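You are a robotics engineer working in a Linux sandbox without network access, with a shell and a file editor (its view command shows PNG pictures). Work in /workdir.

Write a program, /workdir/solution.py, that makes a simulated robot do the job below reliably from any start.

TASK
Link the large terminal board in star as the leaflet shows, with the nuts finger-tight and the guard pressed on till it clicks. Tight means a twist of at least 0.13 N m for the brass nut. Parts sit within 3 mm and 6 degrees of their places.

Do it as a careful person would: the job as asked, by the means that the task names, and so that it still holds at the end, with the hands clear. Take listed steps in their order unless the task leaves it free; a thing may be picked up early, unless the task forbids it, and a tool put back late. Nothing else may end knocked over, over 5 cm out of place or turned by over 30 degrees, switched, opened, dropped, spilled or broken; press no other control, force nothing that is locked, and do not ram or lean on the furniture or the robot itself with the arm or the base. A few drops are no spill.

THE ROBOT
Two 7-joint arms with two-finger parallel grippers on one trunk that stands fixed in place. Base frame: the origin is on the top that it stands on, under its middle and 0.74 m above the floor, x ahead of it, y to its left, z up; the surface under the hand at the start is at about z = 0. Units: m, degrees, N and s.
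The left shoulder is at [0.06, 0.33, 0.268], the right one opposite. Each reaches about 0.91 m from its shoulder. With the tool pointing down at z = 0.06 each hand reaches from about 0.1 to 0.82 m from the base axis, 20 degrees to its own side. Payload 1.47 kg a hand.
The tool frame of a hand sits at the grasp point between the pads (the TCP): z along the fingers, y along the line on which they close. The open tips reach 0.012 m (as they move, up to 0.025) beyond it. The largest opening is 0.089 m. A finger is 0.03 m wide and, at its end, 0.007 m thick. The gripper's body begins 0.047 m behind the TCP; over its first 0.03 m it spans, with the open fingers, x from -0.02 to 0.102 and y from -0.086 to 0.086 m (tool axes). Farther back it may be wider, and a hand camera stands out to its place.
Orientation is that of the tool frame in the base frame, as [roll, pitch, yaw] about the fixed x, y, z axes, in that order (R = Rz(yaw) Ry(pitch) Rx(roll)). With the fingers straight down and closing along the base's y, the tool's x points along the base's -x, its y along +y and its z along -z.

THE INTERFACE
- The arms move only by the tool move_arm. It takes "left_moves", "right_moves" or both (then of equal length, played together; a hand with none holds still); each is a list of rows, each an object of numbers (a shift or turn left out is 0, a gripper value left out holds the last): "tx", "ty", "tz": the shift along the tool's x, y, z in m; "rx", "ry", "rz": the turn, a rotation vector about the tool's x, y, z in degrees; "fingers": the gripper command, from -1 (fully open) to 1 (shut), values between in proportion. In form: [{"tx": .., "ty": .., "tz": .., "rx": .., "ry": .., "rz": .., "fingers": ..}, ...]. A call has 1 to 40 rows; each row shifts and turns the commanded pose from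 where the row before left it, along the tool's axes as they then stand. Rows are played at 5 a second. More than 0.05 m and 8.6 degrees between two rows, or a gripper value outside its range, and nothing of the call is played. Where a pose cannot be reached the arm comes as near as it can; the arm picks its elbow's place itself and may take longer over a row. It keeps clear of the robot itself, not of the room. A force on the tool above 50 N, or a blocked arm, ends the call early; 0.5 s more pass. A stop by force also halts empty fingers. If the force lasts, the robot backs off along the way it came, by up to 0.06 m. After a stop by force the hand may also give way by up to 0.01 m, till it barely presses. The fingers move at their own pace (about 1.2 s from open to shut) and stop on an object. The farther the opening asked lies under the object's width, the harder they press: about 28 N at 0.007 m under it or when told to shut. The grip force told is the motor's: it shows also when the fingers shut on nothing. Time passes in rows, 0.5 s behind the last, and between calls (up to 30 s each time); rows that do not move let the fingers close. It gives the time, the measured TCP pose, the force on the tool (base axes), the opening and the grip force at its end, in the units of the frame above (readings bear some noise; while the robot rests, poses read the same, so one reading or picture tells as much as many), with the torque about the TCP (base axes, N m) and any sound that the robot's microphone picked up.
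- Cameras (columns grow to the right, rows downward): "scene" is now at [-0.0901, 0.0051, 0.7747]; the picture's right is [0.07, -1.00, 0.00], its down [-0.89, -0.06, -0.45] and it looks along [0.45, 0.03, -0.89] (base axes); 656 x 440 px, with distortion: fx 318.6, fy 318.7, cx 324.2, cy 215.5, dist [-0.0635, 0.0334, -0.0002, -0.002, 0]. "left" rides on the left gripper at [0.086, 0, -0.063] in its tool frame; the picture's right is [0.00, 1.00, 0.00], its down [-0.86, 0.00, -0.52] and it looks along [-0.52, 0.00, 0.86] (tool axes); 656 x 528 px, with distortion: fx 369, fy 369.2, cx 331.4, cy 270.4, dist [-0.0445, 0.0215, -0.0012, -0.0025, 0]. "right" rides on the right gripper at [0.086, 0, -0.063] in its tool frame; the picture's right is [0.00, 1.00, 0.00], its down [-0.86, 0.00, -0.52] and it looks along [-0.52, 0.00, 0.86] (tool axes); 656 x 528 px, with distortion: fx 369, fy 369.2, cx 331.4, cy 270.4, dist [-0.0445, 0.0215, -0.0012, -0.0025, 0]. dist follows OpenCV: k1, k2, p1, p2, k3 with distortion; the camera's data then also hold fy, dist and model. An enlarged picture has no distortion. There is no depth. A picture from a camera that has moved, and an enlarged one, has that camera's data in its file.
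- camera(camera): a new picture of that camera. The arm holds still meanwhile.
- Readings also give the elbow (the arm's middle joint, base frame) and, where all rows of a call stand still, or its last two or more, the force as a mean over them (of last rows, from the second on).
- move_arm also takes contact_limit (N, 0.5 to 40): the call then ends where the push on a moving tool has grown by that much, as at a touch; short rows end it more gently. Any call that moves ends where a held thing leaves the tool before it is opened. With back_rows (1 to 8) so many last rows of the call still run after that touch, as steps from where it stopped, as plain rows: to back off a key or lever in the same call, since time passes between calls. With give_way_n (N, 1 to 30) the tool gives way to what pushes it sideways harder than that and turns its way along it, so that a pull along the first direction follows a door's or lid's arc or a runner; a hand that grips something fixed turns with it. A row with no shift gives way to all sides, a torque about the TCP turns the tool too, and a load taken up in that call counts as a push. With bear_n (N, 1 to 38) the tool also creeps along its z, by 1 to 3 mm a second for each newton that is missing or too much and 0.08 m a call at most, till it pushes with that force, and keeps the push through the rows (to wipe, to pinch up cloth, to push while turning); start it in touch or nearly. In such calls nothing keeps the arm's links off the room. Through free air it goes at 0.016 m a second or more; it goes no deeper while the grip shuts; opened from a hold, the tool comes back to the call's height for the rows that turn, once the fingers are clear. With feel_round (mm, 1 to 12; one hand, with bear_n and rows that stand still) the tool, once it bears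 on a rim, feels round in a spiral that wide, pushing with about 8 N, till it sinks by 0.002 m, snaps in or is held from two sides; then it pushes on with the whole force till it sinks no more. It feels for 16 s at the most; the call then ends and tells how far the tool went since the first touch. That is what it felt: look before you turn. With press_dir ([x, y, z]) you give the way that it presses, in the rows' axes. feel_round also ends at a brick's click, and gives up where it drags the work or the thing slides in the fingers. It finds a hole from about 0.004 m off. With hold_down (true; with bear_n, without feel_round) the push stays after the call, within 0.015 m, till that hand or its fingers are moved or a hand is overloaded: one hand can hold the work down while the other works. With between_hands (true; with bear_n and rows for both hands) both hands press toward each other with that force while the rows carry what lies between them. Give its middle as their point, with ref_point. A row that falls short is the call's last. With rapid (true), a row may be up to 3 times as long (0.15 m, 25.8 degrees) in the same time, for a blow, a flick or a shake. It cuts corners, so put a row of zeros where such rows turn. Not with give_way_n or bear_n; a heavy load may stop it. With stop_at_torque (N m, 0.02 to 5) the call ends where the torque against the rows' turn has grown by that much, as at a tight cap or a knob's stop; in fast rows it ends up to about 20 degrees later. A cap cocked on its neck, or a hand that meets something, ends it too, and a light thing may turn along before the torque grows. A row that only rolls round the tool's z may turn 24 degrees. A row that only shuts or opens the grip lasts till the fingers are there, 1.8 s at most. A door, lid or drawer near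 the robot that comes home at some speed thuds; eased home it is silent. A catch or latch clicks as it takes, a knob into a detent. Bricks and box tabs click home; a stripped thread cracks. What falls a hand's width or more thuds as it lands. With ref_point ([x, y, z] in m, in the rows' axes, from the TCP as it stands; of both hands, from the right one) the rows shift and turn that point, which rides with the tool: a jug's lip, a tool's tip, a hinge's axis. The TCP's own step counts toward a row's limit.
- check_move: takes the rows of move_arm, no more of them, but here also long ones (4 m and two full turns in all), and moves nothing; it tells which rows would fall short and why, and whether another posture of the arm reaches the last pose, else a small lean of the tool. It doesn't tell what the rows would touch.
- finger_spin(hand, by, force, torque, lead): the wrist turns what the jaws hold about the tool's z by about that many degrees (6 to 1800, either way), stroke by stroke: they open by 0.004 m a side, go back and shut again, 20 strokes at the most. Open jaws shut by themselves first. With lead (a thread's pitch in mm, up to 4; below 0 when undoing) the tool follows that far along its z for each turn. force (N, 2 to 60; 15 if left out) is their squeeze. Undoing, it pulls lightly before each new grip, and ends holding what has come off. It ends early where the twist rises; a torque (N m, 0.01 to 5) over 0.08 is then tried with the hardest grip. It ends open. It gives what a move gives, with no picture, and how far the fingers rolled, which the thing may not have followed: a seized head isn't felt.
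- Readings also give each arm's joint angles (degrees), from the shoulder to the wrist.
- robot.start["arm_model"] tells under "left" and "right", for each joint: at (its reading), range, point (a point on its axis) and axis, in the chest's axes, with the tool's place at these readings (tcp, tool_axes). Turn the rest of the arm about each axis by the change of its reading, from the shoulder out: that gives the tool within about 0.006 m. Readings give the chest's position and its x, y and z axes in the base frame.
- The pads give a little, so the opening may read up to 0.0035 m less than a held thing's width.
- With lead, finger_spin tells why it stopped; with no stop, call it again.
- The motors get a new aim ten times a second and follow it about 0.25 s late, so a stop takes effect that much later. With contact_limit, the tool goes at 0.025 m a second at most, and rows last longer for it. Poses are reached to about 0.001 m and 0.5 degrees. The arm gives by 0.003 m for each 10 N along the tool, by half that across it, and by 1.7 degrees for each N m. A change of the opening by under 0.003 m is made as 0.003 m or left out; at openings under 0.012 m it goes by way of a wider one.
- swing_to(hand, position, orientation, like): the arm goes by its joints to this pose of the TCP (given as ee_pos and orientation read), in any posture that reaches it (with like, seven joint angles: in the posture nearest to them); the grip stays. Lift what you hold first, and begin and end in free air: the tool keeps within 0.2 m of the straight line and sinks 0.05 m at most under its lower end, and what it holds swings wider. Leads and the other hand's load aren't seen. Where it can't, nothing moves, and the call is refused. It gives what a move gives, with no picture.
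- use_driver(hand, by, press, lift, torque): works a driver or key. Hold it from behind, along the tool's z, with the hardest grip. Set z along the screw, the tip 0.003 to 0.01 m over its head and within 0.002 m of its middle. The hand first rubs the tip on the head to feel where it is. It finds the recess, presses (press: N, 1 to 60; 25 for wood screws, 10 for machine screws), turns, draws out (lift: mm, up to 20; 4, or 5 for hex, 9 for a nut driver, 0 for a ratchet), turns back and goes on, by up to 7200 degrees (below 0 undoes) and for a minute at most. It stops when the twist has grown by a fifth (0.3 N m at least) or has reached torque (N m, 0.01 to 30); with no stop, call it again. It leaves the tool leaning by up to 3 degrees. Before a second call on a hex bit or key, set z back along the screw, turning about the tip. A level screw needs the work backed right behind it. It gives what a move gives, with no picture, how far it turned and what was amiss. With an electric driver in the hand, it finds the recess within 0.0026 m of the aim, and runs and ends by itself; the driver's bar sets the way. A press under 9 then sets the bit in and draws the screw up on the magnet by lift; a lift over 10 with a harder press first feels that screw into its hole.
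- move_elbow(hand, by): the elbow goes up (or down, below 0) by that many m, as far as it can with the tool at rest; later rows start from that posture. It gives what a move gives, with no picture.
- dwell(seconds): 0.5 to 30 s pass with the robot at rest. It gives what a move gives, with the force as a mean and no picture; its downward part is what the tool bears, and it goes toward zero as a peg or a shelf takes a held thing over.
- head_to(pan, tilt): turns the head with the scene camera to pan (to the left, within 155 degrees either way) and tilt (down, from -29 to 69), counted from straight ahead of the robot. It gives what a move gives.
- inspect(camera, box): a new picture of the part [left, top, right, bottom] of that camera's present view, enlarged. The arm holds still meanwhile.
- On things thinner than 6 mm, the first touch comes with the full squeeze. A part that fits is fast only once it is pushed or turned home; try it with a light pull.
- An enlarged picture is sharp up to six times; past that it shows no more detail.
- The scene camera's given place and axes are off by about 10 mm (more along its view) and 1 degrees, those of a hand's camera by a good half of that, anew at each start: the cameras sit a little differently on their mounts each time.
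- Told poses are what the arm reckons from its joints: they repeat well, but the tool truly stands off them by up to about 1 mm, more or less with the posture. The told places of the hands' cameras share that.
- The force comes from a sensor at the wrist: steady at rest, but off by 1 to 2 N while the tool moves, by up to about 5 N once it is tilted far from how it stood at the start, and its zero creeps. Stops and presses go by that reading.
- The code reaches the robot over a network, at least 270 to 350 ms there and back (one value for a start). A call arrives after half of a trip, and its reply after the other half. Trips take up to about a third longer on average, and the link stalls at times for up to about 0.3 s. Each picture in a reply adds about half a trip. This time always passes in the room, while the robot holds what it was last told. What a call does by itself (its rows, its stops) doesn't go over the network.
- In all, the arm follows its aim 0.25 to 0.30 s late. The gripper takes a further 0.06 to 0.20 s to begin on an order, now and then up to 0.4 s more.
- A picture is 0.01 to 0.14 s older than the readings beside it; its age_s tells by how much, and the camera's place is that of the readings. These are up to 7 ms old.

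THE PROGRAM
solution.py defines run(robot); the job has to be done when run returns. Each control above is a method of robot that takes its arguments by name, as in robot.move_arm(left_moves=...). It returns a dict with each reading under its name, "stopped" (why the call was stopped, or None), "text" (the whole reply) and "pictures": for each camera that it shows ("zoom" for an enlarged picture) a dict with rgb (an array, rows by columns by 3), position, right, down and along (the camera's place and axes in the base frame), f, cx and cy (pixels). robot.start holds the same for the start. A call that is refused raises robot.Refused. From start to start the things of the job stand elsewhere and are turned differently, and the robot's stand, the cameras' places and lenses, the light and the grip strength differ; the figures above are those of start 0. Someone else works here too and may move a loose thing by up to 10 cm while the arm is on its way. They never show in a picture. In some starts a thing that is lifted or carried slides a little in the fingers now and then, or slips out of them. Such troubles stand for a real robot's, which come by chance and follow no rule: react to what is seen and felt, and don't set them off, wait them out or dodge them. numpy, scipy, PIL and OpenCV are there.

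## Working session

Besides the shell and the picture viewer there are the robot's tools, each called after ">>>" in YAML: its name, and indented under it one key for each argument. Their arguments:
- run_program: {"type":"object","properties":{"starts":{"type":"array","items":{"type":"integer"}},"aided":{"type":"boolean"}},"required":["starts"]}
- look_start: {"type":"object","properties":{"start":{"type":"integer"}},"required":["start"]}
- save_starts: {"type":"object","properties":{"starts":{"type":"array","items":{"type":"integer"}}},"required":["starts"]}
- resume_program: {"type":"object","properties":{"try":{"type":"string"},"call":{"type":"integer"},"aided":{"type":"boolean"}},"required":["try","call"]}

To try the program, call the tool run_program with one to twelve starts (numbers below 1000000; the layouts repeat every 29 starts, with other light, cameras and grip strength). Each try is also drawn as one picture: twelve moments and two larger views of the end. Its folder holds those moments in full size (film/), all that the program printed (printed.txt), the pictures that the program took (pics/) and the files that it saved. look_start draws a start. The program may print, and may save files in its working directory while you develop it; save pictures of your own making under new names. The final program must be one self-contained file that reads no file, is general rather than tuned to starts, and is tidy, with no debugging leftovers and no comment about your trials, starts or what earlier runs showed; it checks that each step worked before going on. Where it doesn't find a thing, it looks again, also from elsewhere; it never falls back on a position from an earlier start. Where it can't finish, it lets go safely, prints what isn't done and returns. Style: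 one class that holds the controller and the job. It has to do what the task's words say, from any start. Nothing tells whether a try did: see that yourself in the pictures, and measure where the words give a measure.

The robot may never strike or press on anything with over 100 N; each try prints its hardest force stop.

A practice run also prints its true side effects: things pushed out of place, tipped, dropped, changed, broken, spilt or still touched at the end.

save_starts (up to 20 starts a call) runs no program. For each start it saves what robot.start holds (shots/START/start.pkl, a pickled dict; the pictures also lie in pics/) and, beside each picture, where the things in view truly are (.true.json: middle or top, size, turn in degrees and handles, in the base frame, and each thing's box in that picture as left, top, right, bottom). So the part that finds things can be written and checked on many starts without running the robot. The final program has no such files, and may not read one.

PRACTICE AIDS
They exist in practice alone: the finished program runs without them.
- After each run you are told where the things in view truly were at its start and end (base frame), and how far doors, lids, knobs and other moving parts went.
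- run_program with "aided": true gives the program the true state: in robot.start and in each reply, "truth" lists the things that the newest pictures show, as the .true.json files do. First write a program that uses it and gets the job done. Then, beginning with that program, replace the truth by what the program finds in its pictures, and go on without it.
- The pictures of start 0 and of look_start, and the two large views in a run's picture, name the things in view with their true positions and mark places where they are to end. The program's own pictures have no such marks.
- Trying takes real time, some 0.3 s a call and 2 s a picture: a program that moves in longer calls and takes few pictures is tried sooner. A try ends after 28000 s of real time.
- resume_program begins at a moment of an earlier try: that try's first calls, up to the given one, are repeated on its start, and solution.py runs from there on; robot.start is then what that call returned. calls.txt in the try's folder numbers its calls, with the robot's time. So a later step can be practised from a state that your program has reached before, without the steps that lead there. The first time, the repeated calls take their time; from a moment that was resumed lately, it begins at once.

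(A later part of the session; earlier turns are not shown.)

```bash
cd /workdir; sed -n 420,800p solution.py
```

```text
    @staticmethod
    def chroma(rgb):
        """Redness and yellowness, which shadows change little."""
        red, green, blue = np.moveaxis(rgb, -1, 0)
        return np.stack([red - green, (red + green) / 2 - blue], axis=-1) / (red + green + blue + 30)[..., None]

    @staticmethod
    def tint(chroma, hue):
        """How strongly colours point along a hue."""
        along = chroma @ np.array([np.cos(np.radians(hue)), np.sin(np.radians(hue))], np.float32)
        across = chroma @ np.array([-np.sin(np.radians(hue)), np.cos(np.radians(hue))], np.float32)
        return np.clip(along - 1.5 * np.abs(across), 0, 0.16)

    def hidden_by(self, view, solids):
        """A mask of the pixels that boxes, each given with its frame, cover."""
        mask = np.zeros(view["rgb"].shape[:2], np.uint8)
        for frame, bounds in solids:
            points = self.apply(frame, self.box_points(bounds, 40))
            points = points[self.apply(np.linalg.inv(self.eye(view)), points)[:, 2] > 20]
            if len(points) > 2:
                cv2.fillConvexPoly(mask, cv2.convexHull(self.project(view, points).astype(np.int32)), 1)
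        return mask

    # -------------------------------------------------------- board and leaflet

    def find_board(self, view):
        """The board's rough pose, by the blue box around its brown block; None if it is not in view."""
        pixel = 4.0
        rgb, points, seen = self.flatten(view, self.pose(400, 0, 36), 420, 600, pixel)
        chroma = self.chroma(rgb)
        chroma -= np.median(chroma[seen], axis=0)
        colour = np.clip(chroma.sum(axis=-1), -0.2, 0.1) * seen
        x, y = np.meshgrid(*[np.arange(36, -37, -1) * pixel] * 2, indexing="ij")
        best = (0.5, None)
        for yaw in range(-90, 90, 3):
            local = self.apply(self.pose(yaw=-yaw), np.stack([x, y, 0 * x], axis=-1))
            block, box = ((np.abs(local[..., :2]) < half).all(axis=-1) for half in ((53, 70), (79, 97)))
            fit = cv2.matchTemplate(colour, (1.6 * block - box).astype(np.float32), cv2.TM_CCOEFF_NORMED)
            _, score, _, (column, row) = cv2.minMaxLoc(fit)
            if score > best[0]:
                best = (score, self.pose(*points[row + 36, column + 36, :2], yaw=yaw))
        return best[1]

    def find_leaflet(self, view):
        """The frame of the leaflet's sheet, by the pattern of its drawings; None if it is not in view."""
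        pixel = 5.0
        z, y = np.meshgrid(np.arange(300, -1, -pixel), np.arange(205, -206, -pixel), indexing="ij")
        ink = sum(dark * ((abs(y - y0) < wide) & (abs(z - z0) < high)) for y0, z0, wide, high, dark in LEAFLET_INK)
        grey = np.log(cv2.GaussianBlur(view["rgb"].sum(axis=-1), (0, 0), 1) + 30)
        strip = np.stack(np.broadcast_arrays(0.0, np.arange(650, -651, -pixel), z[:, :1]), axis=-1)
        best = (0.45, None)
        for ahead, yaw in itertools.product(range(60, 460, 8), range(-36, 37, 3)):
            frame = self.pose(*self.board[:2, 3], yaw=yaw) @ self.pose(ahead, pitch=LEAFLET_LEAN)
            shown = self.sample(grey, self.project(view, self.apply(frame, strip)))
            _, score, _, (column, _) = cv2.minMaxLoc(cv2.matchTemplate(shown, -ink.astype(np.float32), cv2.TM_CCOEFF_NORMED))
            if score > best[0]:
                best = (score, frame @ self.pose(y=650 - 205 - column * pixel))
        return best[1]

    def make_marks(self):
        """The board's labels and lid screw holes: place in the board frame, picture from above, colour weights."""
        marks, fine = [], 20
        for text, (x, y) in LABELS.items():
            canvas = np.zeros((int(9.25 * fine), int(18.25 * fine)), np.uint8)
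            for character, shift in zip(text, (-2.9, LETTER_WIDTH[text[0]] / 2 - 0.1)):
                lines = [np.int32((np.array(line) + (9.125 + shift, 4.625)) * fine) for line in STROKES[character]]
                cv2.polylines(canvas, lines, False, 255, int(1.25 * fine))
            marks.append(((x, y, BLOCK_TOP), canvas, (0, 0.5, 0.5)))
        for hole in LID_HOLES:
            canvas = np.full((int(10.25 * fine),) * 2, 255, np.uint8)
            marks.append((hole, cv2.circle(canvas, (len(canvas) // 2,) * 2, int(2.7 * fine), 0, -1), (0, 0.3, 0.7)))
        shrink = 1 / (fine * MARK_PIXEL)
        return [(np.array(place, float), cv2.GaussianBlur(cv2.resize(canvas, None, None, shrink, shrink, cv2.INTER_AREA)
                                                          .astype(np.float32), (0, 0), 1), np.float32(weights))
                for place, canvas, weights in marks]

    def sight_marks(self, view, board, reach):
        """The marks that a view shows within a reach of their places: board points and pixels."""
        maps = []
        for place, template, weights in self.marks:
            half = reach + (np.array(template.shape) // 2) * MARK_PIXEL
            rgb, _, seen = self.flatten(view, board @ self.pose(*place), *half, MARK_PIXEL)
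            fit = cv2.matchTemplate(rgb @ weights, template, cv2.TM_CCOEFF_NORMED)
            whole = cv2.matchTemplate(np.float32(~seen), np.ones_like(template), cv2.TM_CCORR) < 0.1 * template.size
            maps.append(np.maximum(fit, 0) * whole)
        slack = np.ones((int(2 * min(reach, 5) / MARK_PIXEL) + 1,) * 2, np.uint8)
        votes = cv2.blur(sum(cv2.dilate(fit, slack) ** 4 for fit in maps), (9, 9))
        near = cv2.dilate(np.uint8(votes == votes.max()), slack) if reach > 5 else 1
        places, pixels = [], []
        for (place, _, _), fit in zip(self.marks, maps):
            _, score, _, (column, row) = cv2.minMaxLoc(fit * near)
            if score > 0.72 and 0 < row < len(fit) - 1 and 0 < column < len(fit) - 1:
                peak = [row + self.vertex(*fit[row - 1:row + 2, column]), column + self.vertex(*fit[row, column - 1:column + 2])]
                shift = (len(fit) // 2 - np.array(peak)) * MARK_PIXEL
                places.append(place)
                pixels.append(self.project(view, self.apply(board, place + [*shift, 0])))
        return np.reshape(places, (-1, 3)), np.reshape(pixels, (-1, 2))

    @staticmethod
    def vertex(before, peak, after):
        """Where between its neighbours the top of a sampled peak lies."""
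        return np.clip((after - before) / np.maximum(2 * (2 * peak - before - after), 1e-6), -0.5, 0.5)

    def adjust(self, sightings, board_spread, mount_spread=(1e-3,) * 6):
        """Fits the board's pose and the camera's seat on its hand to sighted marks; gives the typical miss in pixels."""
        if not any(len(places) for _, places, _ in sightings):
            return np.inf
        camera, board = sightings[0][0]["camera"], self.board
        spread = np.r_[board_spread, mount_spread]
        mount = self.mount_error[camera]

        def misses(change):
            self.board = board @ self.pose(*change[:4])
            self.mount_error[camera] = mount @ self.pose(*change[4:])
            return np.concatenate([(self.project(view, self.apply(self.board, places)) - pixels).ravel()
                                   for view, places, pixels in sightings])

        result = least_squares(lambda u: np.r_[misses(u * spread), 0.5 * u], np.zeros(10), loss="soft_l1", f_scale=0.7)
        return np.median(np.abs(misses(result.x * spread)))

    # ----------------------------------------------------------------- the parts

    def make_shapes(self):
        """For each kind of part its wire model."""
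        def ring(radius, z, x=0.0, count=24):
            angles = np.linspace(0, 2 * np.pi, count + 1)
            return np.c_[x + radius * np.cos(angles), radius * np.sin(angles), np.full(count + 1, z)]

        guard = self.box_points((-60.3, 60.3, -15.5, 15.5, -15.5, 15.5))
        barrier = np.vstack([self.box_points((-20, 20, -2, 2, -24, 19)), self.box_points((-15, 15, -2, 2, -24, 24))])
        return {
            "link": self.wire_model([ring(11, z, x) for z in (-1.5, 1.5) for x in (-45, 45)],
                                    [ring(5.35, z, x, 16) for z in (-1.5, 1.5) for x in (-45, 0, 45)]),
            "nut": self.wire_model([ring(8.4, -5), ring(8.4, 5), ring(9.8, -4, count=6), ring(9.8, 4, count=6)],
                                   [ring(radius, z) for z in (-5, 5) for radius in (8.4, 6.35)]),
            "barrier": self.wire_model([barrier], barrier[[[1, 3], [9, 11], [13, 15], [5, 7]]]),
            "guard": self.wire_model([guard], [guard[[1, 3, 7, 5, 1]]]),
        }

    @staticmethod
    def wire_model(corners, lines):
        """Points on the edges of a convex body and on lines on its top or bottom, each with a second point a little
        farther along its edge and with the normals of the faces on its two sides (for a line, one and none)."""
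        hull = ConvexHull(np.vstack(corners))
        faces = hull.equations[:, :3]
        edges = [(*hull.points[np.delete(hull.simplices[i], k)], faces[i], faces[j])
                 for i, row in enumerate(hull.neighbors) for k, j in enumerate(row) if i < j and faces[i] @ faces[j] < 0.9999]
        edges += [(a, b, (0, 0, np.sign(a[2])), (0, 0, 0)) for line in lines for a, b in zip(line, line[1:])]
        dots = []
        for a, b, *normals in edges:
            length = np.linalg.norm(b - a)
            count = max(1, round(np.sqrt(length) * 1.6))
            dots += [(a + (b - a) * share, a + (b - a) * (share + 0.1 / length), *normals) for share in (np.arange(count) + 0.5) / count]
        return np.array(dots)

    @staticmethod
    def showing(wires, eye):
        """Which points of a wire model lie on its outline or on a line that faces an eye, given in the part's frame."""
        facing = np.einsum("pfk,...k->...pf", wires[:, 2:], eye) > np.einsum("pfk,pk->pf", wires[:, 2:], wires[:, 0])
        return facing[..., 0] != facing[..., 1]

    def edge_pixels(self, view, pairs):
        """Where pairs of points on edges lie in the picture, and the edges' normals there."""
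        pixels, onward = np.moveaxis(self.project(view, pairs), -2, 0)
        along = onward - pixels
        return pixels, along[..., ::-1] * (1, -1) / np.linalg.norm(along, axis=-1, keepdims=True)

    def edge_pairs(self, view, kind, pose, resting):
        """The pairs of points of a part's wire model that a view should show."""
        wires = self.shapes[kind]
        shown = self.showing(wires, (np.linalg.inv(pose) @ self.eye(view))[:3, 3])
        if resting and "sunk" in PARTS[kind] and pose[2, 2] > 0.9:
            shown &= wires[:, 0, 2] > PARTS[kind]["sunk"] - PARTS[kind]["size"][2] / 2
        return wires[shown, :2]

    def features(self, rgb):
        light = np.log(rgb.sum(axis=-1, keepdims=True) + 60)
        return cv2.GaussianBlur(np.dstack([7 * self.chroma(rgb), light]), (0, 0), 0.8)

    def contrast(self, features, pixels, normals):
        return np.linalg.norm(self.sample(features, pixels + normals) - self.sample(features, pixels - normals), axis=-1)

    def scan(self, view, kind, pose, resting, axes, step):
        """The few best poses out of a grid round a pose; axes gives the values for x, y, z, yaw, pitch and roll."""
        grid = np.array(list(itertools.product(*axes)), float)
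        pairs = self.edge_pairs(view, kind, pose, resting)
        normals = np.float32(self.edge_pixels(view, self.apply(pose, pairs))[1])
        shrink = min(1.0, 1.6 / (step * self.scale(view, pose[:3, 3])))
        features = self.features(cv2.resize(view["rgb"], None, None, shrink, shrink, cv2.INTER_AREA))
        turns = Rotation.from_euler("ZYX", grid[:, 3:], degrees=True).as_matrix()
        pixels = self.project(view, self.apply(pose, pairs[:, 0] @ turns.transpose(0, 2, 1) + grid[:, None, :3]))
        pixels = (pixels + 0.5) * shrink - 0.5
        contrast = self.contrast(features, pixels, normals)
        score, best = (contrast / (contrast + 0.25)).mean(axis=1), []
        for _ in range(3):
            best.append(pose @ self.pose(*grid[score.argmax()]))
            score[np.linalg.norm(pixels - pixels[score.argmax()], axis=-1).mean(axis=1) < 1.5] = -1
        return best

    def seek_edges(self, view, kind, pose, resting, reach):
        """Seeks a part's edges near where a pose puts them. Gives how clearly each shows, and a function that tells
        for any pose how far each is missed, in half reaches."""
        if "features" not in view:
            view["features"] = self.features(view["rgb"])
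        pairs = self.edge_pairs(view, kind, pose, resting)
        pixels, normals = self.edge_pixels(view, self.apply(pose, pairs))
        width = max(reach * self.scale(view, pose[:3, 3]), 0.9)
        offsets = np.arange(-np.ceil(2 * width) - 1, np.ceil(2 * width) + 1.5)
        line = pixels[:, None] + normals[:, None] * offsets[:, None]
        contrast = self.contrast(view["features"], line, normals[:, None]) * self.in_picture(view, line)
        middle = contrast[:, 1:-1]
        peaks = (middle >= contrast[:, :-2]) & (middle >= contrast[:, 2:])
        merit = peaks * middle / (middle + 0.25) * np.exp(-0.5 * (offsets[1:-1] / width) ** 2)
        index, rows = merit.argmax(axis=1) + 1, np.arange(len(pairs))
        found = offsets[index] + self.vertex(*(contrast[rows, index + i] for i in (-1, 0, 1)))
        weight = np.clip(contrast[rows, index] / 0.08 - 0.5, 0, 1) * peaks.any(axis=1)

        def misses(other):
            shift = self.project(view, self.apply(other, pairs[:, 0])) - pixels
            return weight * ((shift * normals).sum(axis=1) - found) * 2 / width

        return weight, misses

    def refine(self, views, kind, pose, resting, spread, reach):
        """Draws a part's pose onto the edges in views. Gives the share of its edges that show there, and the pose."""
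        spread, unknown, moved = np.array(spread, float), np.zeros(6), pose
        for width in np.geomspace(reach, 0.25, 4):
            weights, measures = zip(*[self.seek_edges(view, kind, moved, resting, width) for view in views])

            def misses(u):
                trial = pose @ self.pose(*u * spread)
                return np.concatenate([measure(trial) for measure in measures])

            def tempered(u):
                miss = misses(u)
                return np.r_[np.sign(miss) * np.sqrt(np.log1p(miss ** 2)), 0.7 * u]

            unknown = least_squares(tempered, unknown, max_nfev=8).x
            moved = pose @ self.pose(*unknown * spread)
        return float(np.mean(np.concatenate(weights) * np.exp(-0.25 * misses(unknown) ** 2))), moved

    def spot(self, view, kind, solids):
        """Points on the bench, outside of given solids, that have a part's colour; the likeliest first."""
        part, pixel = PARTS[kind], 2.0
        frame = self.pose(self.board[0, 3] + 30, self.board[1, 3], part["waits"][0])
        rgb, points, seen = self.flatten(view, frame, 400, 630, pixel)
        chroma = self.chroma(rgb)
        ground = cv2.medianBlur(np.uint8(np.clip(np.dstack([chroma, chroma[..., 0]]) * 400 + 128, 0, 255)), 61)
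        free = seen & (points[..., 0] > -30) & (self.sample(self.hidden_by(view, solids), self.project(view, points)) == 0)
        tint = self.tint(chroma - (ground[..., :2] - np.float32(127.5)) / 400, part["hue"]) * free
        strength = cv2.GaussianBlur(tint, (0, 0), max(part["size"]) / 4.5 / pixel)
        peaks = np.argwhere((strength == cv2.dilate(strength, np.ones((9, 9), np.uint8))) & (strength > 0.012))
        return [points[row, column] for row, column in sorted(peaks, key=lambda p: -strength[tuple(p)])]

    def settle(self, view, kind, rough):
        """Fits an upright part to a view's edges near a rough pose. Gives the share of its edges that show, and its pose."""
        length = max(PARTS[kind]["size"])
        step = 0.4 + length / 110
        shifts, turns = np.arange(-4, 5) * step, np.arange(-5, 6) * min(6, 115 * step / length)
        along = np.arange(-10, 11) * step if length > 100 else shifts
        starts = self.scan(view, kind, rough, True, (along, shifts, [0], turns, [0], [0]), step)
        return max((self.refine([view], kind, start, True, (5, 5, 0, 10, 0, 0), step) for start in starts), key=lambda fit: fit[0])

    def match(self, view, kind, point):
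        """How well an upright part's colour and edges fit the view near a point (0 to 1), and its pose."""
        part = PARTS[kind]
        length, scale = max(part["size"]), self.scale(view, point)
        shrink = min(1.0, 70 / (length * scale))
        chroma = self.chroma(cv2.resize(view["rgb"], None, None, shrink, shrink, cv2.INTER_AREA))
        tint = np.pad(self.tint(chroma - np.median(chroma, axis=(0, 1)), part["hue"]), 1)
        half, reach = int(0.8 * length * scale * shrink), int((0.3 * length + 4) * scale * shrink)
        fits = []
        for z in part["waits"]:
            pixel, tried = self.project(view, point), []
            for _ in range(2):
                centre, tried = self.on_level(view, pixel, z), []
                window = cv2.getRectSubPix(tint, (2 * (half + reach) + 1,) * 2, tuple((pixel + 0.5) * shrink + 0.5))
                for yaw in range(0, part["period"], 5):
                    corners = self.apply(self.pose(*centre, yaw), self.shapes[kind][:, 0])
                    corners[:, 2] = np.maximum(corners[:, 2], corners[:, 2].min() + part.get("sunk", 0))
                    outline = cv2.convexHull(np.int32(((self.project(view, corners) - pixel) * shrink + half) * 16))
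                    shape = cv2.fillConvexPoly(np.zeros((2 * half + 1,) * 2, np.float32), outline, 1, cv2.LINE_8, 4)
                    _, score, _, place = cv2.minMaxLoc(cv2.matchTemplate(window, shape, cv2.TM_CCOEFF_NORMED))
                    tried.append((score, yaw, pixel + (np.array(place) - reach) / shrink))
                score, yaw, pixel = max(tried, key=lambda entry: entry[0])
            share, pose = self.settle(view, kind, self.pose(*self.on_level(view, pixel, z), yaw))
            fits.append((share * min(1.0, max(score, 0) / 0.65) ** 2, pose))
        return max(fits, key=lambda fit: fit[0])


    def guess_poses(self, views, kind, point, solids):
        """Likely poses of a part that lies anyhow near a point: random guesses, improved by ever smaller random steps."""
        random, size = self.random, max(PARTS[kind]["size"])
        wires = random.permutation(self.shapes[kind])[:160]
        tints = [self.tint(chroma - np.median(chroma, axis=(0, 1)), PARTS[kind]["hue"]) / 0.16
                 * np.float32(1 - 0.7 * self.hidden_by(view, [(self.board, box) for box in STUDS]))
                 for view in views for chroma in [self.chroma(view["rgb"])]]
        places = np.c_[point[:2] + random.uniform(-100, 100, (32000, 2)), random.uniform(2, 68, 32000)]
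        votes = np.sort([self.sample(cv2.GaussianBlur(tint, (0, 0), 4), self.project(view, places[None]))[0]
                         for view, tint in zip(views, tints)], axis=0)
        votes = (votes[-1] * votes[-2] * (votes[-3] + 0.05) + 1e-12) * (self.distance(places, solids) > 0)
        places = random.choice(places, 600, p=votes / votes.sum())
        others = [pose[:3, 3] for other, pose in self.parts() if other == kind]

        def colour(turns, places):
            inside = 0.7 * wires[:50, 0] @ turns.transpose(0, 2, 1) + places[:, None]
            return sum(self.sample(tint, self.project(view, inside)).mean(axis=1) for view, tint in zip(views, tints))

        def merit(turns, places, layers):
            total = 0.5 * colour(turns, places) - 2.0 * sum(np.linalg.norm(places - other, axis=1) < 13 for other in others)
            pairs = np.einsum("nij,pkj->npki", turns, wires[:, :2], optimize=True) + places[:, None, None]
            for view, (features, width) in zip(views, layers):
                shown = self.showing(wires, np.einsum("nji,nj->ni", turns, self.eye(view)[:3, 3] - places))
                pixels, normals = self.edge_pixels(view, pairs)
                contrast = self.contrast(features, pixels, normals * width)
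                total += (shown * contrast / (contrast + 0.4)).sum(axis=1) / shown.sum(axis=1)
            return total - 0.2 * np.maximum(0, -pairs[..., 2].min(axis=(1, 2)) - 1)

        turns = np.array([Rotation.from_quat(random.normal(size=(len(places), 4))).as_matrix() for _ in range(60)])
        turns = turns[np.argmax([colour(choice, places) for choice in turns], axis=0), np.arange(len(places))]
        for blur, kept in ((1.2 + size / 70, 260), (1.4, 44), (0.7, 9)):
            widths = [blur * self.scale(view, point) for view in views]
            layers = [(cv2.GaussianBlur(self.features(view["rgb"]), (0, 0), 0.6 * width), width) for view, width in zip(views, widths)]
            score = merit(turns, places, layers)
            for step in np.geomspace(2.5 * blur, 0.5 * blur, 40):
                spin = random.normal(size=places.shape) * step / np.hypot(*np.array(PARTS[kind]["size"])[[[1, 0, 0], [2, 2, 1]]]) * 2
                trial = turns @ Rotation.from_rotvec(spin).as_matrix(), places + random.normal(size=places.shape) * step * 0.6
                new = merit(*trial, layers)
                turns[new > score], places[new > score] = trial[0][new > score], trial[1][new > score]
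                score = np.maximum(score, new)
            best = np.argsort(-score)[:kept]
            turns, places = turns[best], places[best]
        return [np.r_[np.c_[turn, place], [(0, 0, 0, 1)]] for turn, place in zip(turns, places)]

    def agreement(self, views, kind, pose):
        """The mean share of a part's edges that views show, each view being allowed its own small error."""
        return np.mean([self.refine([view], kind, pose, False, (0.7, 0.7, 0.7, 1, 1, 1), 0.6)[0] for view in views])

    def turn_guard(self, views, pose):
        """The guard's pose, rolled so that its open face is the bottom. Across that face the shade lightens in a step."""
        along, across = np.meshgrid(np.arange(-45, 46, 3), np.arange(-12, 12.1, 1.5))
        face = np.stack([along, across, np.full(along.shape, -15.5)], axis=-1)

        def openness(turned):
            steps, weights = [0.08 * turned[2, 2]], [0.01]
            for view in views:
                eye = (np.linalg.inv(turned) @ self.eye(view))[:3, 3]
                light = np.median(self.sample(view["features"][..., 2], self.project(view, self.apply(turned, face))), axis=1)
                steps.append(((light[:-2] - light[2:]) * np.sign(eye[1])).max())
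                weights.append(max(0, -(eye[2] + 15.5) / np.linalg.norm(eye) - 0.15))
            return np.average(steps, weights=weights)

        return max((pose @ self.pose(roll=roll) for roll in range(0, 360, 90)), key=openness)

    # ------------------------------------------------------ knowing the bench

    @staticmethod
    def bounds(kind):
        return np.outer(PARTS[kind]["size"], (-0.5, 0.5)).ravel()

    def parts(self):
        """The loose and the fitted parts, each with its pose."""
        return [*self.loose, *((kind, self.board @ place) for kind, place in self.fitted)]

    def solids(self, without=None):
        """All that is known to stand on the bench, as boxes with their frames."""
        return ([(self.board, box) for box in BOARD_SOLIDS] + self.furniture
                + [(pose, box) for kind, pose in self.stands for box in PARTS[kind]["stand"]]
                + [(pose, self.bounds(kind)) for kind, pose in self.parts() if pose is not without])

    def obstacles(self, part):
        """The solids in the surroundings of a part, with the foot of the robot's camera pole."""
        solids = self.solids(without=part) + [(np.eye(4), box) for box in CAMERA_POLE]
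        return [solid for solid in solids if self.box_distance(part[:3, 3], *solid) < 260]

    def note_furniture(self, view):
        """Notes the wall behind the board, and the leaflet; tells whether the view shows the leaflet."""
        leaflet = self.find_leaflet(view)
        if leaflet is not None:
            self.furniture = [(self.pose(self.board[0, 3]), box) for box in BACK_WALL] + [(leaflet, LEAFLET_SHEET)]
        return leaflet is not None
```

```bash
cd /workdir; sed -n 800,1200p solution.py
```

```text
        return leaflet is not None

    def find_furniture(self):
        """Finds the board and the leaflet roughly with the scene camera, turning the head if need be."""
        for turn in (None, (0, 58), (-20, 58), (20, 58)):
            if turn:
                self.call("head_to", pan=turn[0], tilt=turn[1])
            view = self.look("scene")
            self.board = self.find_board(view)
            if self.board is not None and self.note_furniture(view):
                return
        raise RuntimeError("the board or the leaflet is not to be seen")

    def hover(self, point, z, twist, back=0.0):
        """Takes the open hand over a point, or short of it on the camera's side; tells whether it got there."""
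        goal = self.around(self.side, *self.polar(self.side, self.pose(*point)), z, twist) @ self.pose(-back)
        stops = self.route(self.side, goal, min(z, TRAVEL_HEIGHT))
        return stops is not None and not self.move(self.side, *stops, gap=FULL_GAP)

    def calibrate(self):
        """Looks at the board's marks from several sides to fix the board and the seat of the hand's camera."""
        sign, views = SIDES[self.side], []
        for x, y, z, twist in ((0, 0, 165, -100), (0, 0, 165, 0), (0, 0, 165, 100), (-25, 40, 125, 40),
                               (25, -20, 140, -50), (0, 20, 190, 60)):
            if self.hover(self.apply(self.board, (x, y * sign, 0)), z, twist * sign):
                views.append(self.look(self.side))
            if len(views) >= 4:
                start = self.board, self.mount_error[self.side]
                for turn in (0, 180):
                    self.board, self.mount_error[self.side] = start[0] @ self.pose(yaw=turn), start[1]
                    if self.fit_views(views):
                        return
                self.board, self.mount_error[self.side] = start
        raise RuntimeError(f"the {self.side} hand's camera does not make out the board's marks")

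    def fit_views(self, views):
        spread, sightings = ((15, 15, 1e-3, 3), (6, 6, 6, 0.8, 0.8, 0.8)), []
        for view in views:
            sightings.append((view, *self.sight_marks(view, self.board, 30)))
            self.adjust(sightings, *spread)
        sightings = [(view, *self.sight_marks(view, self.board, 2)) for view in views]
        return sum(len(places) for _, places, _ in sightings) >= 22 and self.adjust(sightings, *spread) < 0.6

    def fix_board(self, view):
        """Corrects the board's pose for the arm's present posture."""
        sighting = (view, *self.sight_marks(view, self.board, 3))
        if len(sighting[1]) >= 2:
            self.adjust([sighting], (1, 1, 0.5, 0.3))

    def fix_scene(self, view):
        """Corrects the seat of the scene camera by the board's marks, and with it the leaflet's pose."""
        rough = self.find_board(view)
        shown = self.board if rough is None else self.pose(*(rough - self.board)[:2, 3]) @ self.board
        close = self.enlarge(view, shown[:3, 3], 100)
        self.adjust([(close, *self.sight_marks(close, shown, 30))], (1e-3,) * 4, (6, 6, 10, 0.7, 0.7, 0.7))
        self.note_furniture(view)

    def hints(self, view, kind):
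        """Points where a view suggests a part, leaving out the board, the leaflet and what cannot be the one sought."""
        known = [(self.board, box) for box in BOARD_SOLIDS[1:]] + [(self.board @ p, self.bounds(k)) for k, p in self.fitted]
        known += [(pose, self.bounds(other) * 1.15) for other, pose in self.loose if other != kind or kind in self.astray]
        return self.spot(view, kind, known + self.furniture[-1:])

    def enter(self, kind, pose):
        self.forget(kind, pose, 14 + PARTS[kind]["size"][1] / 4)
        self.loose.append((kind, pose))

    def forget(self, kind, pose, within=0.01):
        self.loose = [part for part in self.loose if part[0] != kind or np.linalg.norm((part[1] - pose)[:3, 3]) > within]

    def lose(self, kind, pose):
        """Notes that a part may now lie anyhow, somewhere near a pose."""
        self.astray[kind] = pose[:3, 3]
        self.forget(kind, pose)

    def wanted(self, kind):
        """How many parts of a kind are still to be fitted."""
        return sum(other == kind for other, _ in STEPS[len(self.fitted):])

    def waiting(self, kind):
        return [pose for other, pose in self.loose if other == kind]

    def notice(self, view, kind, prior=None):
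        """Enters the upright parts of a kind that a view shows, and gives their poses. With a prior pose it takes only
        the nearest part, which there may also be known by its edges alone, as glare can hide its colour."""
        wanted, size = self.wanted(kind), PARTS[kind]["size"]
        points, found = self.hints(view, kind)[:wanted + 3], []
        if prior is not None:
            points, wanted = [prior[:3, 3]] + sorted(points, key=lambda point: np.linalg.norm(point - prior[:3, 3])), 1
        for point in points:
            if len(found) < wanted and all(self.box_distance(point, pose, self.bounds(kind)) > 6 for pose in found):
                close = self.enlarge(view, point, 0.9 * max(size) + 4)
                quality, pose = self.match(close, kind, point)
                if prior is not None and point is points[0]:
                    share, settled = self.settle(close, kind, prior)
                    quality, pose = max((quality, pose), (0.7 * share, settled), key=lambda fit: fit[0])
                if quality > 0.45:
                    found.append(pose)
                    self.enter(kind, pose)
                    if "stand" in PARTS[kind] and pose[2, 3] > size[2] / 2 + 3:
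                        self.stands = [s for s in self.stands if np.linalg.norm((s[1] - pose)[:3, 3]) > 28] + [(kind, pose)]
        return found

    def overviews(self):
        """Views of the bench: from the scene camera, then from both hands in several directions."""
        self.use(None)
        view = self.look("scene")
        self.fix_scene(view)
        self.loose = [part for part in self.loose if part[0] in self.astray]
        for kind in PARTS:
            if kind not in self.astray:
                self.notice(view, kind)
        yield view
        for side, twist in itertools.product(SIDES, (0, 60, 120, -60, -120)):
            self.use(side)
            if self.hover(self.apply(self.board, (-60, 0, 0)), 280, twist):
                yield self.look(side)

    def sides_near(self, pose, loyalty=150):
        return sorted(SIDES, key=lambda side: self.polar(side, pose)[0] - loyalty * (side == self.side))

    def circle(self, point, radius, back=30):
        """Views of the surroundings of a point from all round; none if the hands cannot get round it."""
        for side in self.sides_near(self.pose(*point)):
            self.use(side)
            views, way = [], -1 if self.twist(side, self.hand(side)) > 0 else 1
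            for twist in (-135, -45, 45, 135, 90, 0, -90):
                if len(views) < 4 and self.hover(point, TRAVEL_HEIGHT, way * twist, back):
                    views.append(self.enlarge(self.look(side), point, radius))
            if len(views) >= 3:
                return views
        return []

    def study(self, kind, point):
        """The pose of a part that lies anyhow near a point, if looks from all round and closer looks both show one."""
        views, solids, size = self.circle(point, np.inf), self.solids(), PARTS[kind]["size"]
        guesses = self.guess_poses(views, kind, point, solids) if views else []
        fits = [self.refine(views, kind, guess, False, (3, 3, 3, 8, 8, 8), 1.2) for guess in guesses]
        resting = [(share, pose) for share, pose in fits for outline in [self.apply(pose, self.shapes[kind][:, 0])]
                   if min(self.distance(outline, solids).min(), outline[:, 2].min()) < 4]
        pose = max(resting, key=lambda fit: fit[0])[1] if resting else None
        if pose is None or self.agreement(views, kind, pose) < 0.45:
            return None
        views = self.circle(pose[:3, 3], 0.6 * max(size) + 10, 25 + min(size)) or views
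        _, pose = max((self.refine(views, kind, pose @ self.pose(yaw=yaw, roll=roll), False, (2, 2, 2, 8, 8, 8), 0.8)
                       for yaw in range(0, PARTS[kind]["period"], 20 if kind == "nut" else 180) for roll in (0, 180)),
                      key=lambda fit: fit[0])
        if kind == "guard":
            pose = self.turn_guard(views, pose)
        elif kind != "barrier" and pose[2, 2] < 0:
            pose = pose @ self.pose(roll=180)
        return pose if self.agreement(views, kind, pose) > 0.56 else None

    def find_waiting(self, kind):
        """The pose of an upright loose part, looked for from more and more places; of several, the one nearest to
        the board. None if there is none."""
        for view in itertools.chain([None], self.overviews()):
            if view is not None and view["camera"] != "scene":
                self.notice(view, kind)
            if self.waiting(kind):
                return min(self.waiting(kind), key=lambda pose: np.linalg.norm((pose - self.board)[:2, 3]))
        return None

    def find_astray(self, kind):
        """The pose of a part that may lie anyhow: where it was lost, where its colour shows, or on the board.
        None if there is no such part, but others of its kind are waiting."""
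        last = self.astray.setdefault(kind, self.board[:3, 3])
        on_board, studied, pose = self.apply(self.board, [(0, 60, 0), (0, -60, 0)]), [], None
        hinted = (point for view in self.overviews() for point in [*self.hints(view, kind)[:3], *on_board])
        for point in itertools.chain([last], hinted):
            if all(np.linalg.norm((point - other)[:2]) > 45 for other in studied):
                studied.append(point)
                pose = self.study(kind, point)
                if pose is not None or len(self.waiting(kind)) >= self.wanted(kind):
                    break
        del self.astray[kind]
        if pose is not None:
            self.enter(kind, pose)
        elif not self.waiting(kind):
            raise RuntimeError(f"no {kind} is to be seen")
        return pose

    # ------------------------------------------------- taking and laying down

    def placings(self, kind, part, grip):
        """Hand poses for one grip on a part, each with the way up from it, a cost, how much the pads cover, and
        whether the fingertips are held back by the bench, or by whatever else the part rests on."""
        length, width, height = grip["size"]
        reach = np.interp(width, *TIP_REACH)
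        tips = self.box_points((-15, 15, -width / 2 - 10, width / 2 + 10, -reach, -reach))
        underside = self.apply(part, self.shapes[kind][:, 0])[:, 2].min()
        snap, steepest = (14, 14) if "spare" in grip else (2.5, 40)
        for yaw, flip in itertools.product(range(0, 180, PARTS[kind]["period"]), (0, 180)):
            frame = part @ self.pose(yaw=yaw + grip["turn"][0], roll=grip["turn"][1]) @ self.pose(y=grip.get("aside", 0))
            level = frame @ self.pose(pitch=np.degrees(np.arctan2(frame[2, 0], frame[2, 2]))) @ self.pose(yaw=flip)
            if self.tilt(level) < snap:
                level = self.pose(*self.coords(level)[:4])
            along = frame[:3, 0] @ level[:3, :3]
            slope = along[2] / along[0] if length > 100 and abs(along[0]) > 0.7 else 0
            face = self.apply(frame, self.box_points((-length / 2, length / 2, 0, 0, -height / 2, height / 2), 0.9))
            for lean, shift in itertools.product(LEANS, grip["shifts"]) if self.tilt(level) < steepest else ():
                tip = grip["tip"] + slope * shift + 15 * abs(np.sin(np.radians(lean)))
                deepest = level @ self.pose(shift, 0, tip, 0, lean) @ self.pose(z=TIP)
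                depth = self.apply(deepest, tips)[:, 2].min() - 0.6
                for lift in {max(0, floor - depth) for floor in (0, underside * (underside > 2))}:
                    pose = self.pose(*level[:3, 2] * lift / level[2, 2]) @ deepest
                    pad = self.apply(np.linalg.inv(pose), face)
                    covered = ((np.abs(pad[:, 0]) < 15) & (pad[:, 2] > -reach)).sum()
                    if covered and (not grip["fits"] or self.tilt(np.linalg.inv(part) @ pose) < RIGHTING_TILT):
                        cost = grip["cost"] + abs(lean) + abs(shift) / 3 + 2 * lift + self.tilt(level) * (2 if grip["fits"] else 1)
                        yield pose, level[:3, 2], cost, covered, lift > 0

    def grasps(self, kind, part, side):
        """Ways for a hand to take a part, the best first: cost, pose, way up, opening and grip."""
        solids, out = self.obstacles(part), []
        for grip in GRIPS[kind]:
            placings = list(self.placings(kind, part, grip))
            covers = [placing[3] for placing in sorted(placings, key=lambda placing: placing[2])]
            for pose, up, cost, covered, grounded in placings:
                twist, wrist = self.twist(side, pose), self.polar(side, pose @ self.pose(z=250))[0]
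                if covered < 0.4 * covers[0] or abs(twist) > 155 or wrist < 165:
                    continue
                cost += 30 * (1 - covered / max(covers)) + 1.5 * max(0, 212 - wrist) + abs(twist) / 25
                cost += abs(twist - self.twist(side, self.hand(side))) / 25
                cost += 45 * sum(np.linalg.norm((pose - other)[:3, 3]) < 20 and pose[:3, 1] @ other[:3, 1] > 0.9
                                 for _, other in self.failures)
                for slack in (12, 5):
                    gap = grip["size"][1] + grip.get("spare", 0) + slack
                    fingers, body = self.clearance([pose, self.pose(*35 * up) @ pose, self.pose(*70 * up) @ pose], gap, solids)
                    risk = 5 * max(0, 6 - fingers) + 3 * max(0, 20 - body) + 2 * (12 - slack)
                    risk += (CRAMPED - 60 * min(fingers, body)) * (min(fingers, body) < 0.7)
                    rank = cost + risk - 60 * (grip["fits"] and cost + risk < CRAMPED)
                    out.append(dict(cost=cost + risk, rank=rank, pose=pose, up=up, grounded=grounded, gap=gap, grip=grip))
                    if fingers > 3:
                        break
        return sorted(out, key=lambda grasp: grasp["rank"])

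    def fitting(self, grip, hold):
        """Whether a part so held can be fitted without being laid down and taken anew."""
        return grip["fits"] and self.tilt(hold) < FITTING_TILT

    def plan_grasp(self, kind, part, seat, loyalty):
        """Chooses a hand and a grasp, and adds to it the way to a pose above it and aside, to look from.
        None if there is no grasp."""
        grasps = {}
        for (floor, ceiling), side in itertools.product(((0, CRAMPED), (CRAMPED, 400)), self.sides_near(part, loyalty)):
            if side not in grasps:
                grasps[side] = self.grasps(kind, part, side)
            for grasp in [grasp for grasp in grasps[side] if floor <= grasp["cost"] < ceiling][:30]:
                self.use(side)
                hold = np.linalg.inv(grasp["pose"]) @ part
                if self.fitting(grasp["grip"], hold) and not self.seatings(kind, hold, grasp["grip"], seat, 0):
                    continue
                above = self.pose(*75 * grasp["up"]) @ grasp["pose"]
                aside = max((above @ self.pose(y=y) for y in (-20, 20)), key=lambda pose: self.polar(side, pose)[0])
                stops = self.route(side, aside, onward=[above, grasp["pose"]])
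                if stops:
                    return dict(grasp, stops=stops, above=above)
        return None

    def lies_low(self, kind, part):
        return self.apply(part, self.shapes[kind][:, 0])[:, 2].min() < 12

    def drags(self, kind, part):
        """Ways to press on a part with the shut fingers and draw it into the open, the best first:
        cost, hand pose and shift."""
        solids, outline = self.obstacles(part), self.apply(part, self.shapes[kind][:, 0])
        ways, stuck = [], min(0, self.distance(outline, solids).min()) - (0.7 if self.lies_low(kind, part) else 3)
        for heading in np.radians(np.arange(0, 360, 15) + self.coords(self.board)[3]):
            steps = [self.pose(length * np.cos(heading), length * np.sin(heading)) for length in (4, 10, 20, 32, 45)]
            room = [self.distance(self.apply(step, outline), solids).min() for step in steps]
            if min(room) > stuck and room[-1] > 5:
                ways.append((-min(room[-1], 30) - min(room[2], 15), steps))
        out, surface = [], self.apply(part, self.box_points(self.bounds(kind), 3))
        spots = self.apply(part, np.array(list(itertools.product((-0.33, 0, 0.33), repeat=3))) * PARTS[kind]["size"])
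        for spot, yaw in itertools.product(np.unique(spots[:, :2] // 3, axis=0) * 3 + 1.5, range(0, 360, 90)):
            pose = self.pose(*spot, 0, self.coords(self.board)[3] + yaw)
            under = self.apply(np.linalg.inv(pose), surface)
            pose = self.raised(pose, under[(np.abs(under[:, :2]) < (15, 7)).all(axis=1), 2].max() + TIP - 1)
            if abs(self.twist(self.side, pose)) > 155 or self.polar(self.side, pose)[0] < 200:
                continue
            for merit, steps in sorted(ways, key=lambda way: way[0])[:3]:
                fingers, body = self.clearance([pose, self.raised(pose, 35), *(step @ pose for step in steps[1:])], 0, solids)
                cost = merit + pose[2, 3] + np.linalg.norm(spot - part[:2, 3]) / 3 + 4 * max(0, 6 - fingers)
                cost += abs(self.twist(self.side, pose)) / 25 + 30 * sum(np.linalg.norm(pose - other) < 8 for _, other in self.failures)
                if fingers > 1 and body > 8:
                    out.append((cost, pose, steps[-1]))
        return sorted(out, key=lambda drag: drag[0])

    def drag(self, kind, part):
        """Draws a hemmed-in part into the open with the fingertips; tells whether there was a way to try it."""
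        side = self.side
        for _, pose, shift in self.drags(kind, part)[:20]:
            stops = self.route(side, self.raised(pose, 60), onward=[pose, shift @ pose])
            if stops:
                if not self.move(side, *stops, gap=0) and self.lower(side, self.raised(pose, -8), 12, 3):
                    pressing = self.raised(self.hand(side), -2)
                    self.move(side, pressing, shift @ pressing, step=3, contact_limit=22)
                self.rise(side)
                self.failures.append((part, pose))
                self.lose(kind, part)
                return True
        return False

    def holding(self):
        """Whether the jaws are still kept apart by the part that they took."""
        return self.held is not None and self.gap(self.side) > max(self.held["grip"]["size"][1] - 10, 0) + 1.5

    def lift(self, kind, part):
        """Lifts the part that was just taken, first drawing it away from the arm's foot if it lies close to that.
        Tells whether it came freely."""
        hand = self.hand(self.side)
        outward = self.apply(part, self.box_points(self.bounds(kind), 10))[:, :2] - self.shoulder[self.side]
        nearest = min(outward, key=np.linalg.norm)
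        away = self.pose(*nearest * max(0, 88 / np.linalg.norm(nearest) - 1))
        stops = self.raised(hand, 2), away @ self.raised(hand, 4), away @ self.raised(hand, 22)
        return not self.move(self.side, *stops, contact_limit=20)

    def poised(self, grasp):
        """Whether the hand is about at the end of the way to a grasp."""
        off = self.coords(np.linalg.inv(self.hand(self.side)) @ grasp["stops"][-1])
        return np.linalg.norm(off[:3]) < 30 and np.linalg.norm(off[3:]) < 14

    def take(self, kind, part, grasp):
        """Goes down to a grasp, shuts the jaws and lifts; tells whether the part is in the hand. For a thin part the
        fingertips go on until they touch what it rests on, and back by as much as they gain in shutting."""
        side, grip = self.side, grasp["grip"]
        if not self.poised(grasp) and self.move(side, *grasp["stops"], gap=FULL_GAP):
            return False
        self.move(side, grasp["above"], gap=grasp["gap"])
        gain = np.interp(grip["size"][1], *TIP_REACH) - np.interp(grasp["gap"], *TIP_REACH)
        gain, beyond, limit = (gain * (gain > 1), 2.5, 4) if grasp["grounded"] else (0, 0, 8)
        self.lower(side, self.pose(*-(beyond + gain) * grasp["up"]) @ grasp["pose"], 14, limit, grasp["up"])
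        if gain:
            self.move(side, self.pose(*gain * grasp["up"]) @ self.hand(side))
        x, y, z, _, pitch, _ = self.coords(np.linalg.inv(self.hand(side)) @ grasp["pose"])
        if np.linalg.norm([x, y, z]) < 2.5 + beyond / 2:
            hold = self.pose(x, 0, z, 0, pitch) @ np.linalg.inv(grasp["pose"]) @ part
            hold = max((hold @ self.pose(yaw=yaw) for yaw in range(0, 360, PARTS[kind]["period"])), key=lambda h: h[1, 1])
            excess = self.set_gap(side, grip["size"][1] - 10) - grip["size"][1]
            if -2.9 < excess < 1.2 + grip.get("spare", 0) and self.gap(side) > 1.5 and self.lift(kind, part):
                self.forget(kind, part)
                self.held = dict(kind=kind, pose=hold, grip=grip)
                return True
            self.set_gap(side, grasp["gap"])
        self.move(side, grasp["above"])
        return False

    def close_in(self, kind, seat):
        """Finds a part and makes sure of its pose from close by. Gives the pose and a grasp, each None if there is none."""
        part = None if kind in self.astray else self.find_waiting(kind)
        if part is None:
            part = self.find_astray(kind)
            return part, None if part is None else self.plan_grasp(kind, part, seat, 150)
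        for looks in range(4):
            grasp = self.plan_grasp(kind, part, seat, 1000 if looks else 150)
            if grasp is None:
                self.lose(kind, part)
                return None, None
            if looks and self.poised(grasp):
                return part, grasp
            self.forget(kind, part)
            stopped = self.move(self.side, *grasp["stops"], gap=FULL_GAP)
            seen = [] if stopped else self.notice(self.look(self.side), kind, part)
            if not seen:
                break
            part = seen[0]
        if any(np.linalg.norm((part - missed)[:3, 3]) < 10 for missed, _ in self.failures):
            self.lose(kind, part)
        self.failures.append((part, grasp["pose"]))
        return None, None

    def pick(self, kind, seat):
        """Takes a part and lifts it; if a grasp fails, others are tried. One that is hemmed in is drawn clear: at once
        if it lies low, but only as a last resort if it lies on the board, from where it might fall into the box."""
        self.failures = []
        for attempt in range(15):
            part, grasp = self.close_in(kind, seat)
            if part is None:
                continue
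            if grasp is None or grasp["cost"] >= CRAMPED and self.lies_low(kind, part) == (attempt % 3 < 2):
                if self.drag(kind, part):
                    continue
            if grasp:
                if self.take(kind, part, grasp):
                    return
                self.failures.append((part, grasp["pose"]))
            self.lose(kind, part)
        raise RuntimeError(f"the {kind} could not be picked up")

    def held_points(self, hand):
        return self.apply(hand @ self.held["pose"], self.shapes[self.held["kind"]][:, 0])

    def carrying_height(self, goal):
        """The height of the hand at which the held part passes over the board, on its way to a hand pose."""
        hang = max(hand[2, 3] - self.held_points(hand)[:, 2].min() for hand in (self.hand(self.side), np.eye(4), goal))
        top = max([61] + [place[2, 3] + PARTS[kind]["size"][2] / 2 for kind, place in self.fitted])
        return max(hang, TIP) + top + 24

    def let_go(self, room):
        self.set_gap(self.side, self.gap(self.side) + room)
```

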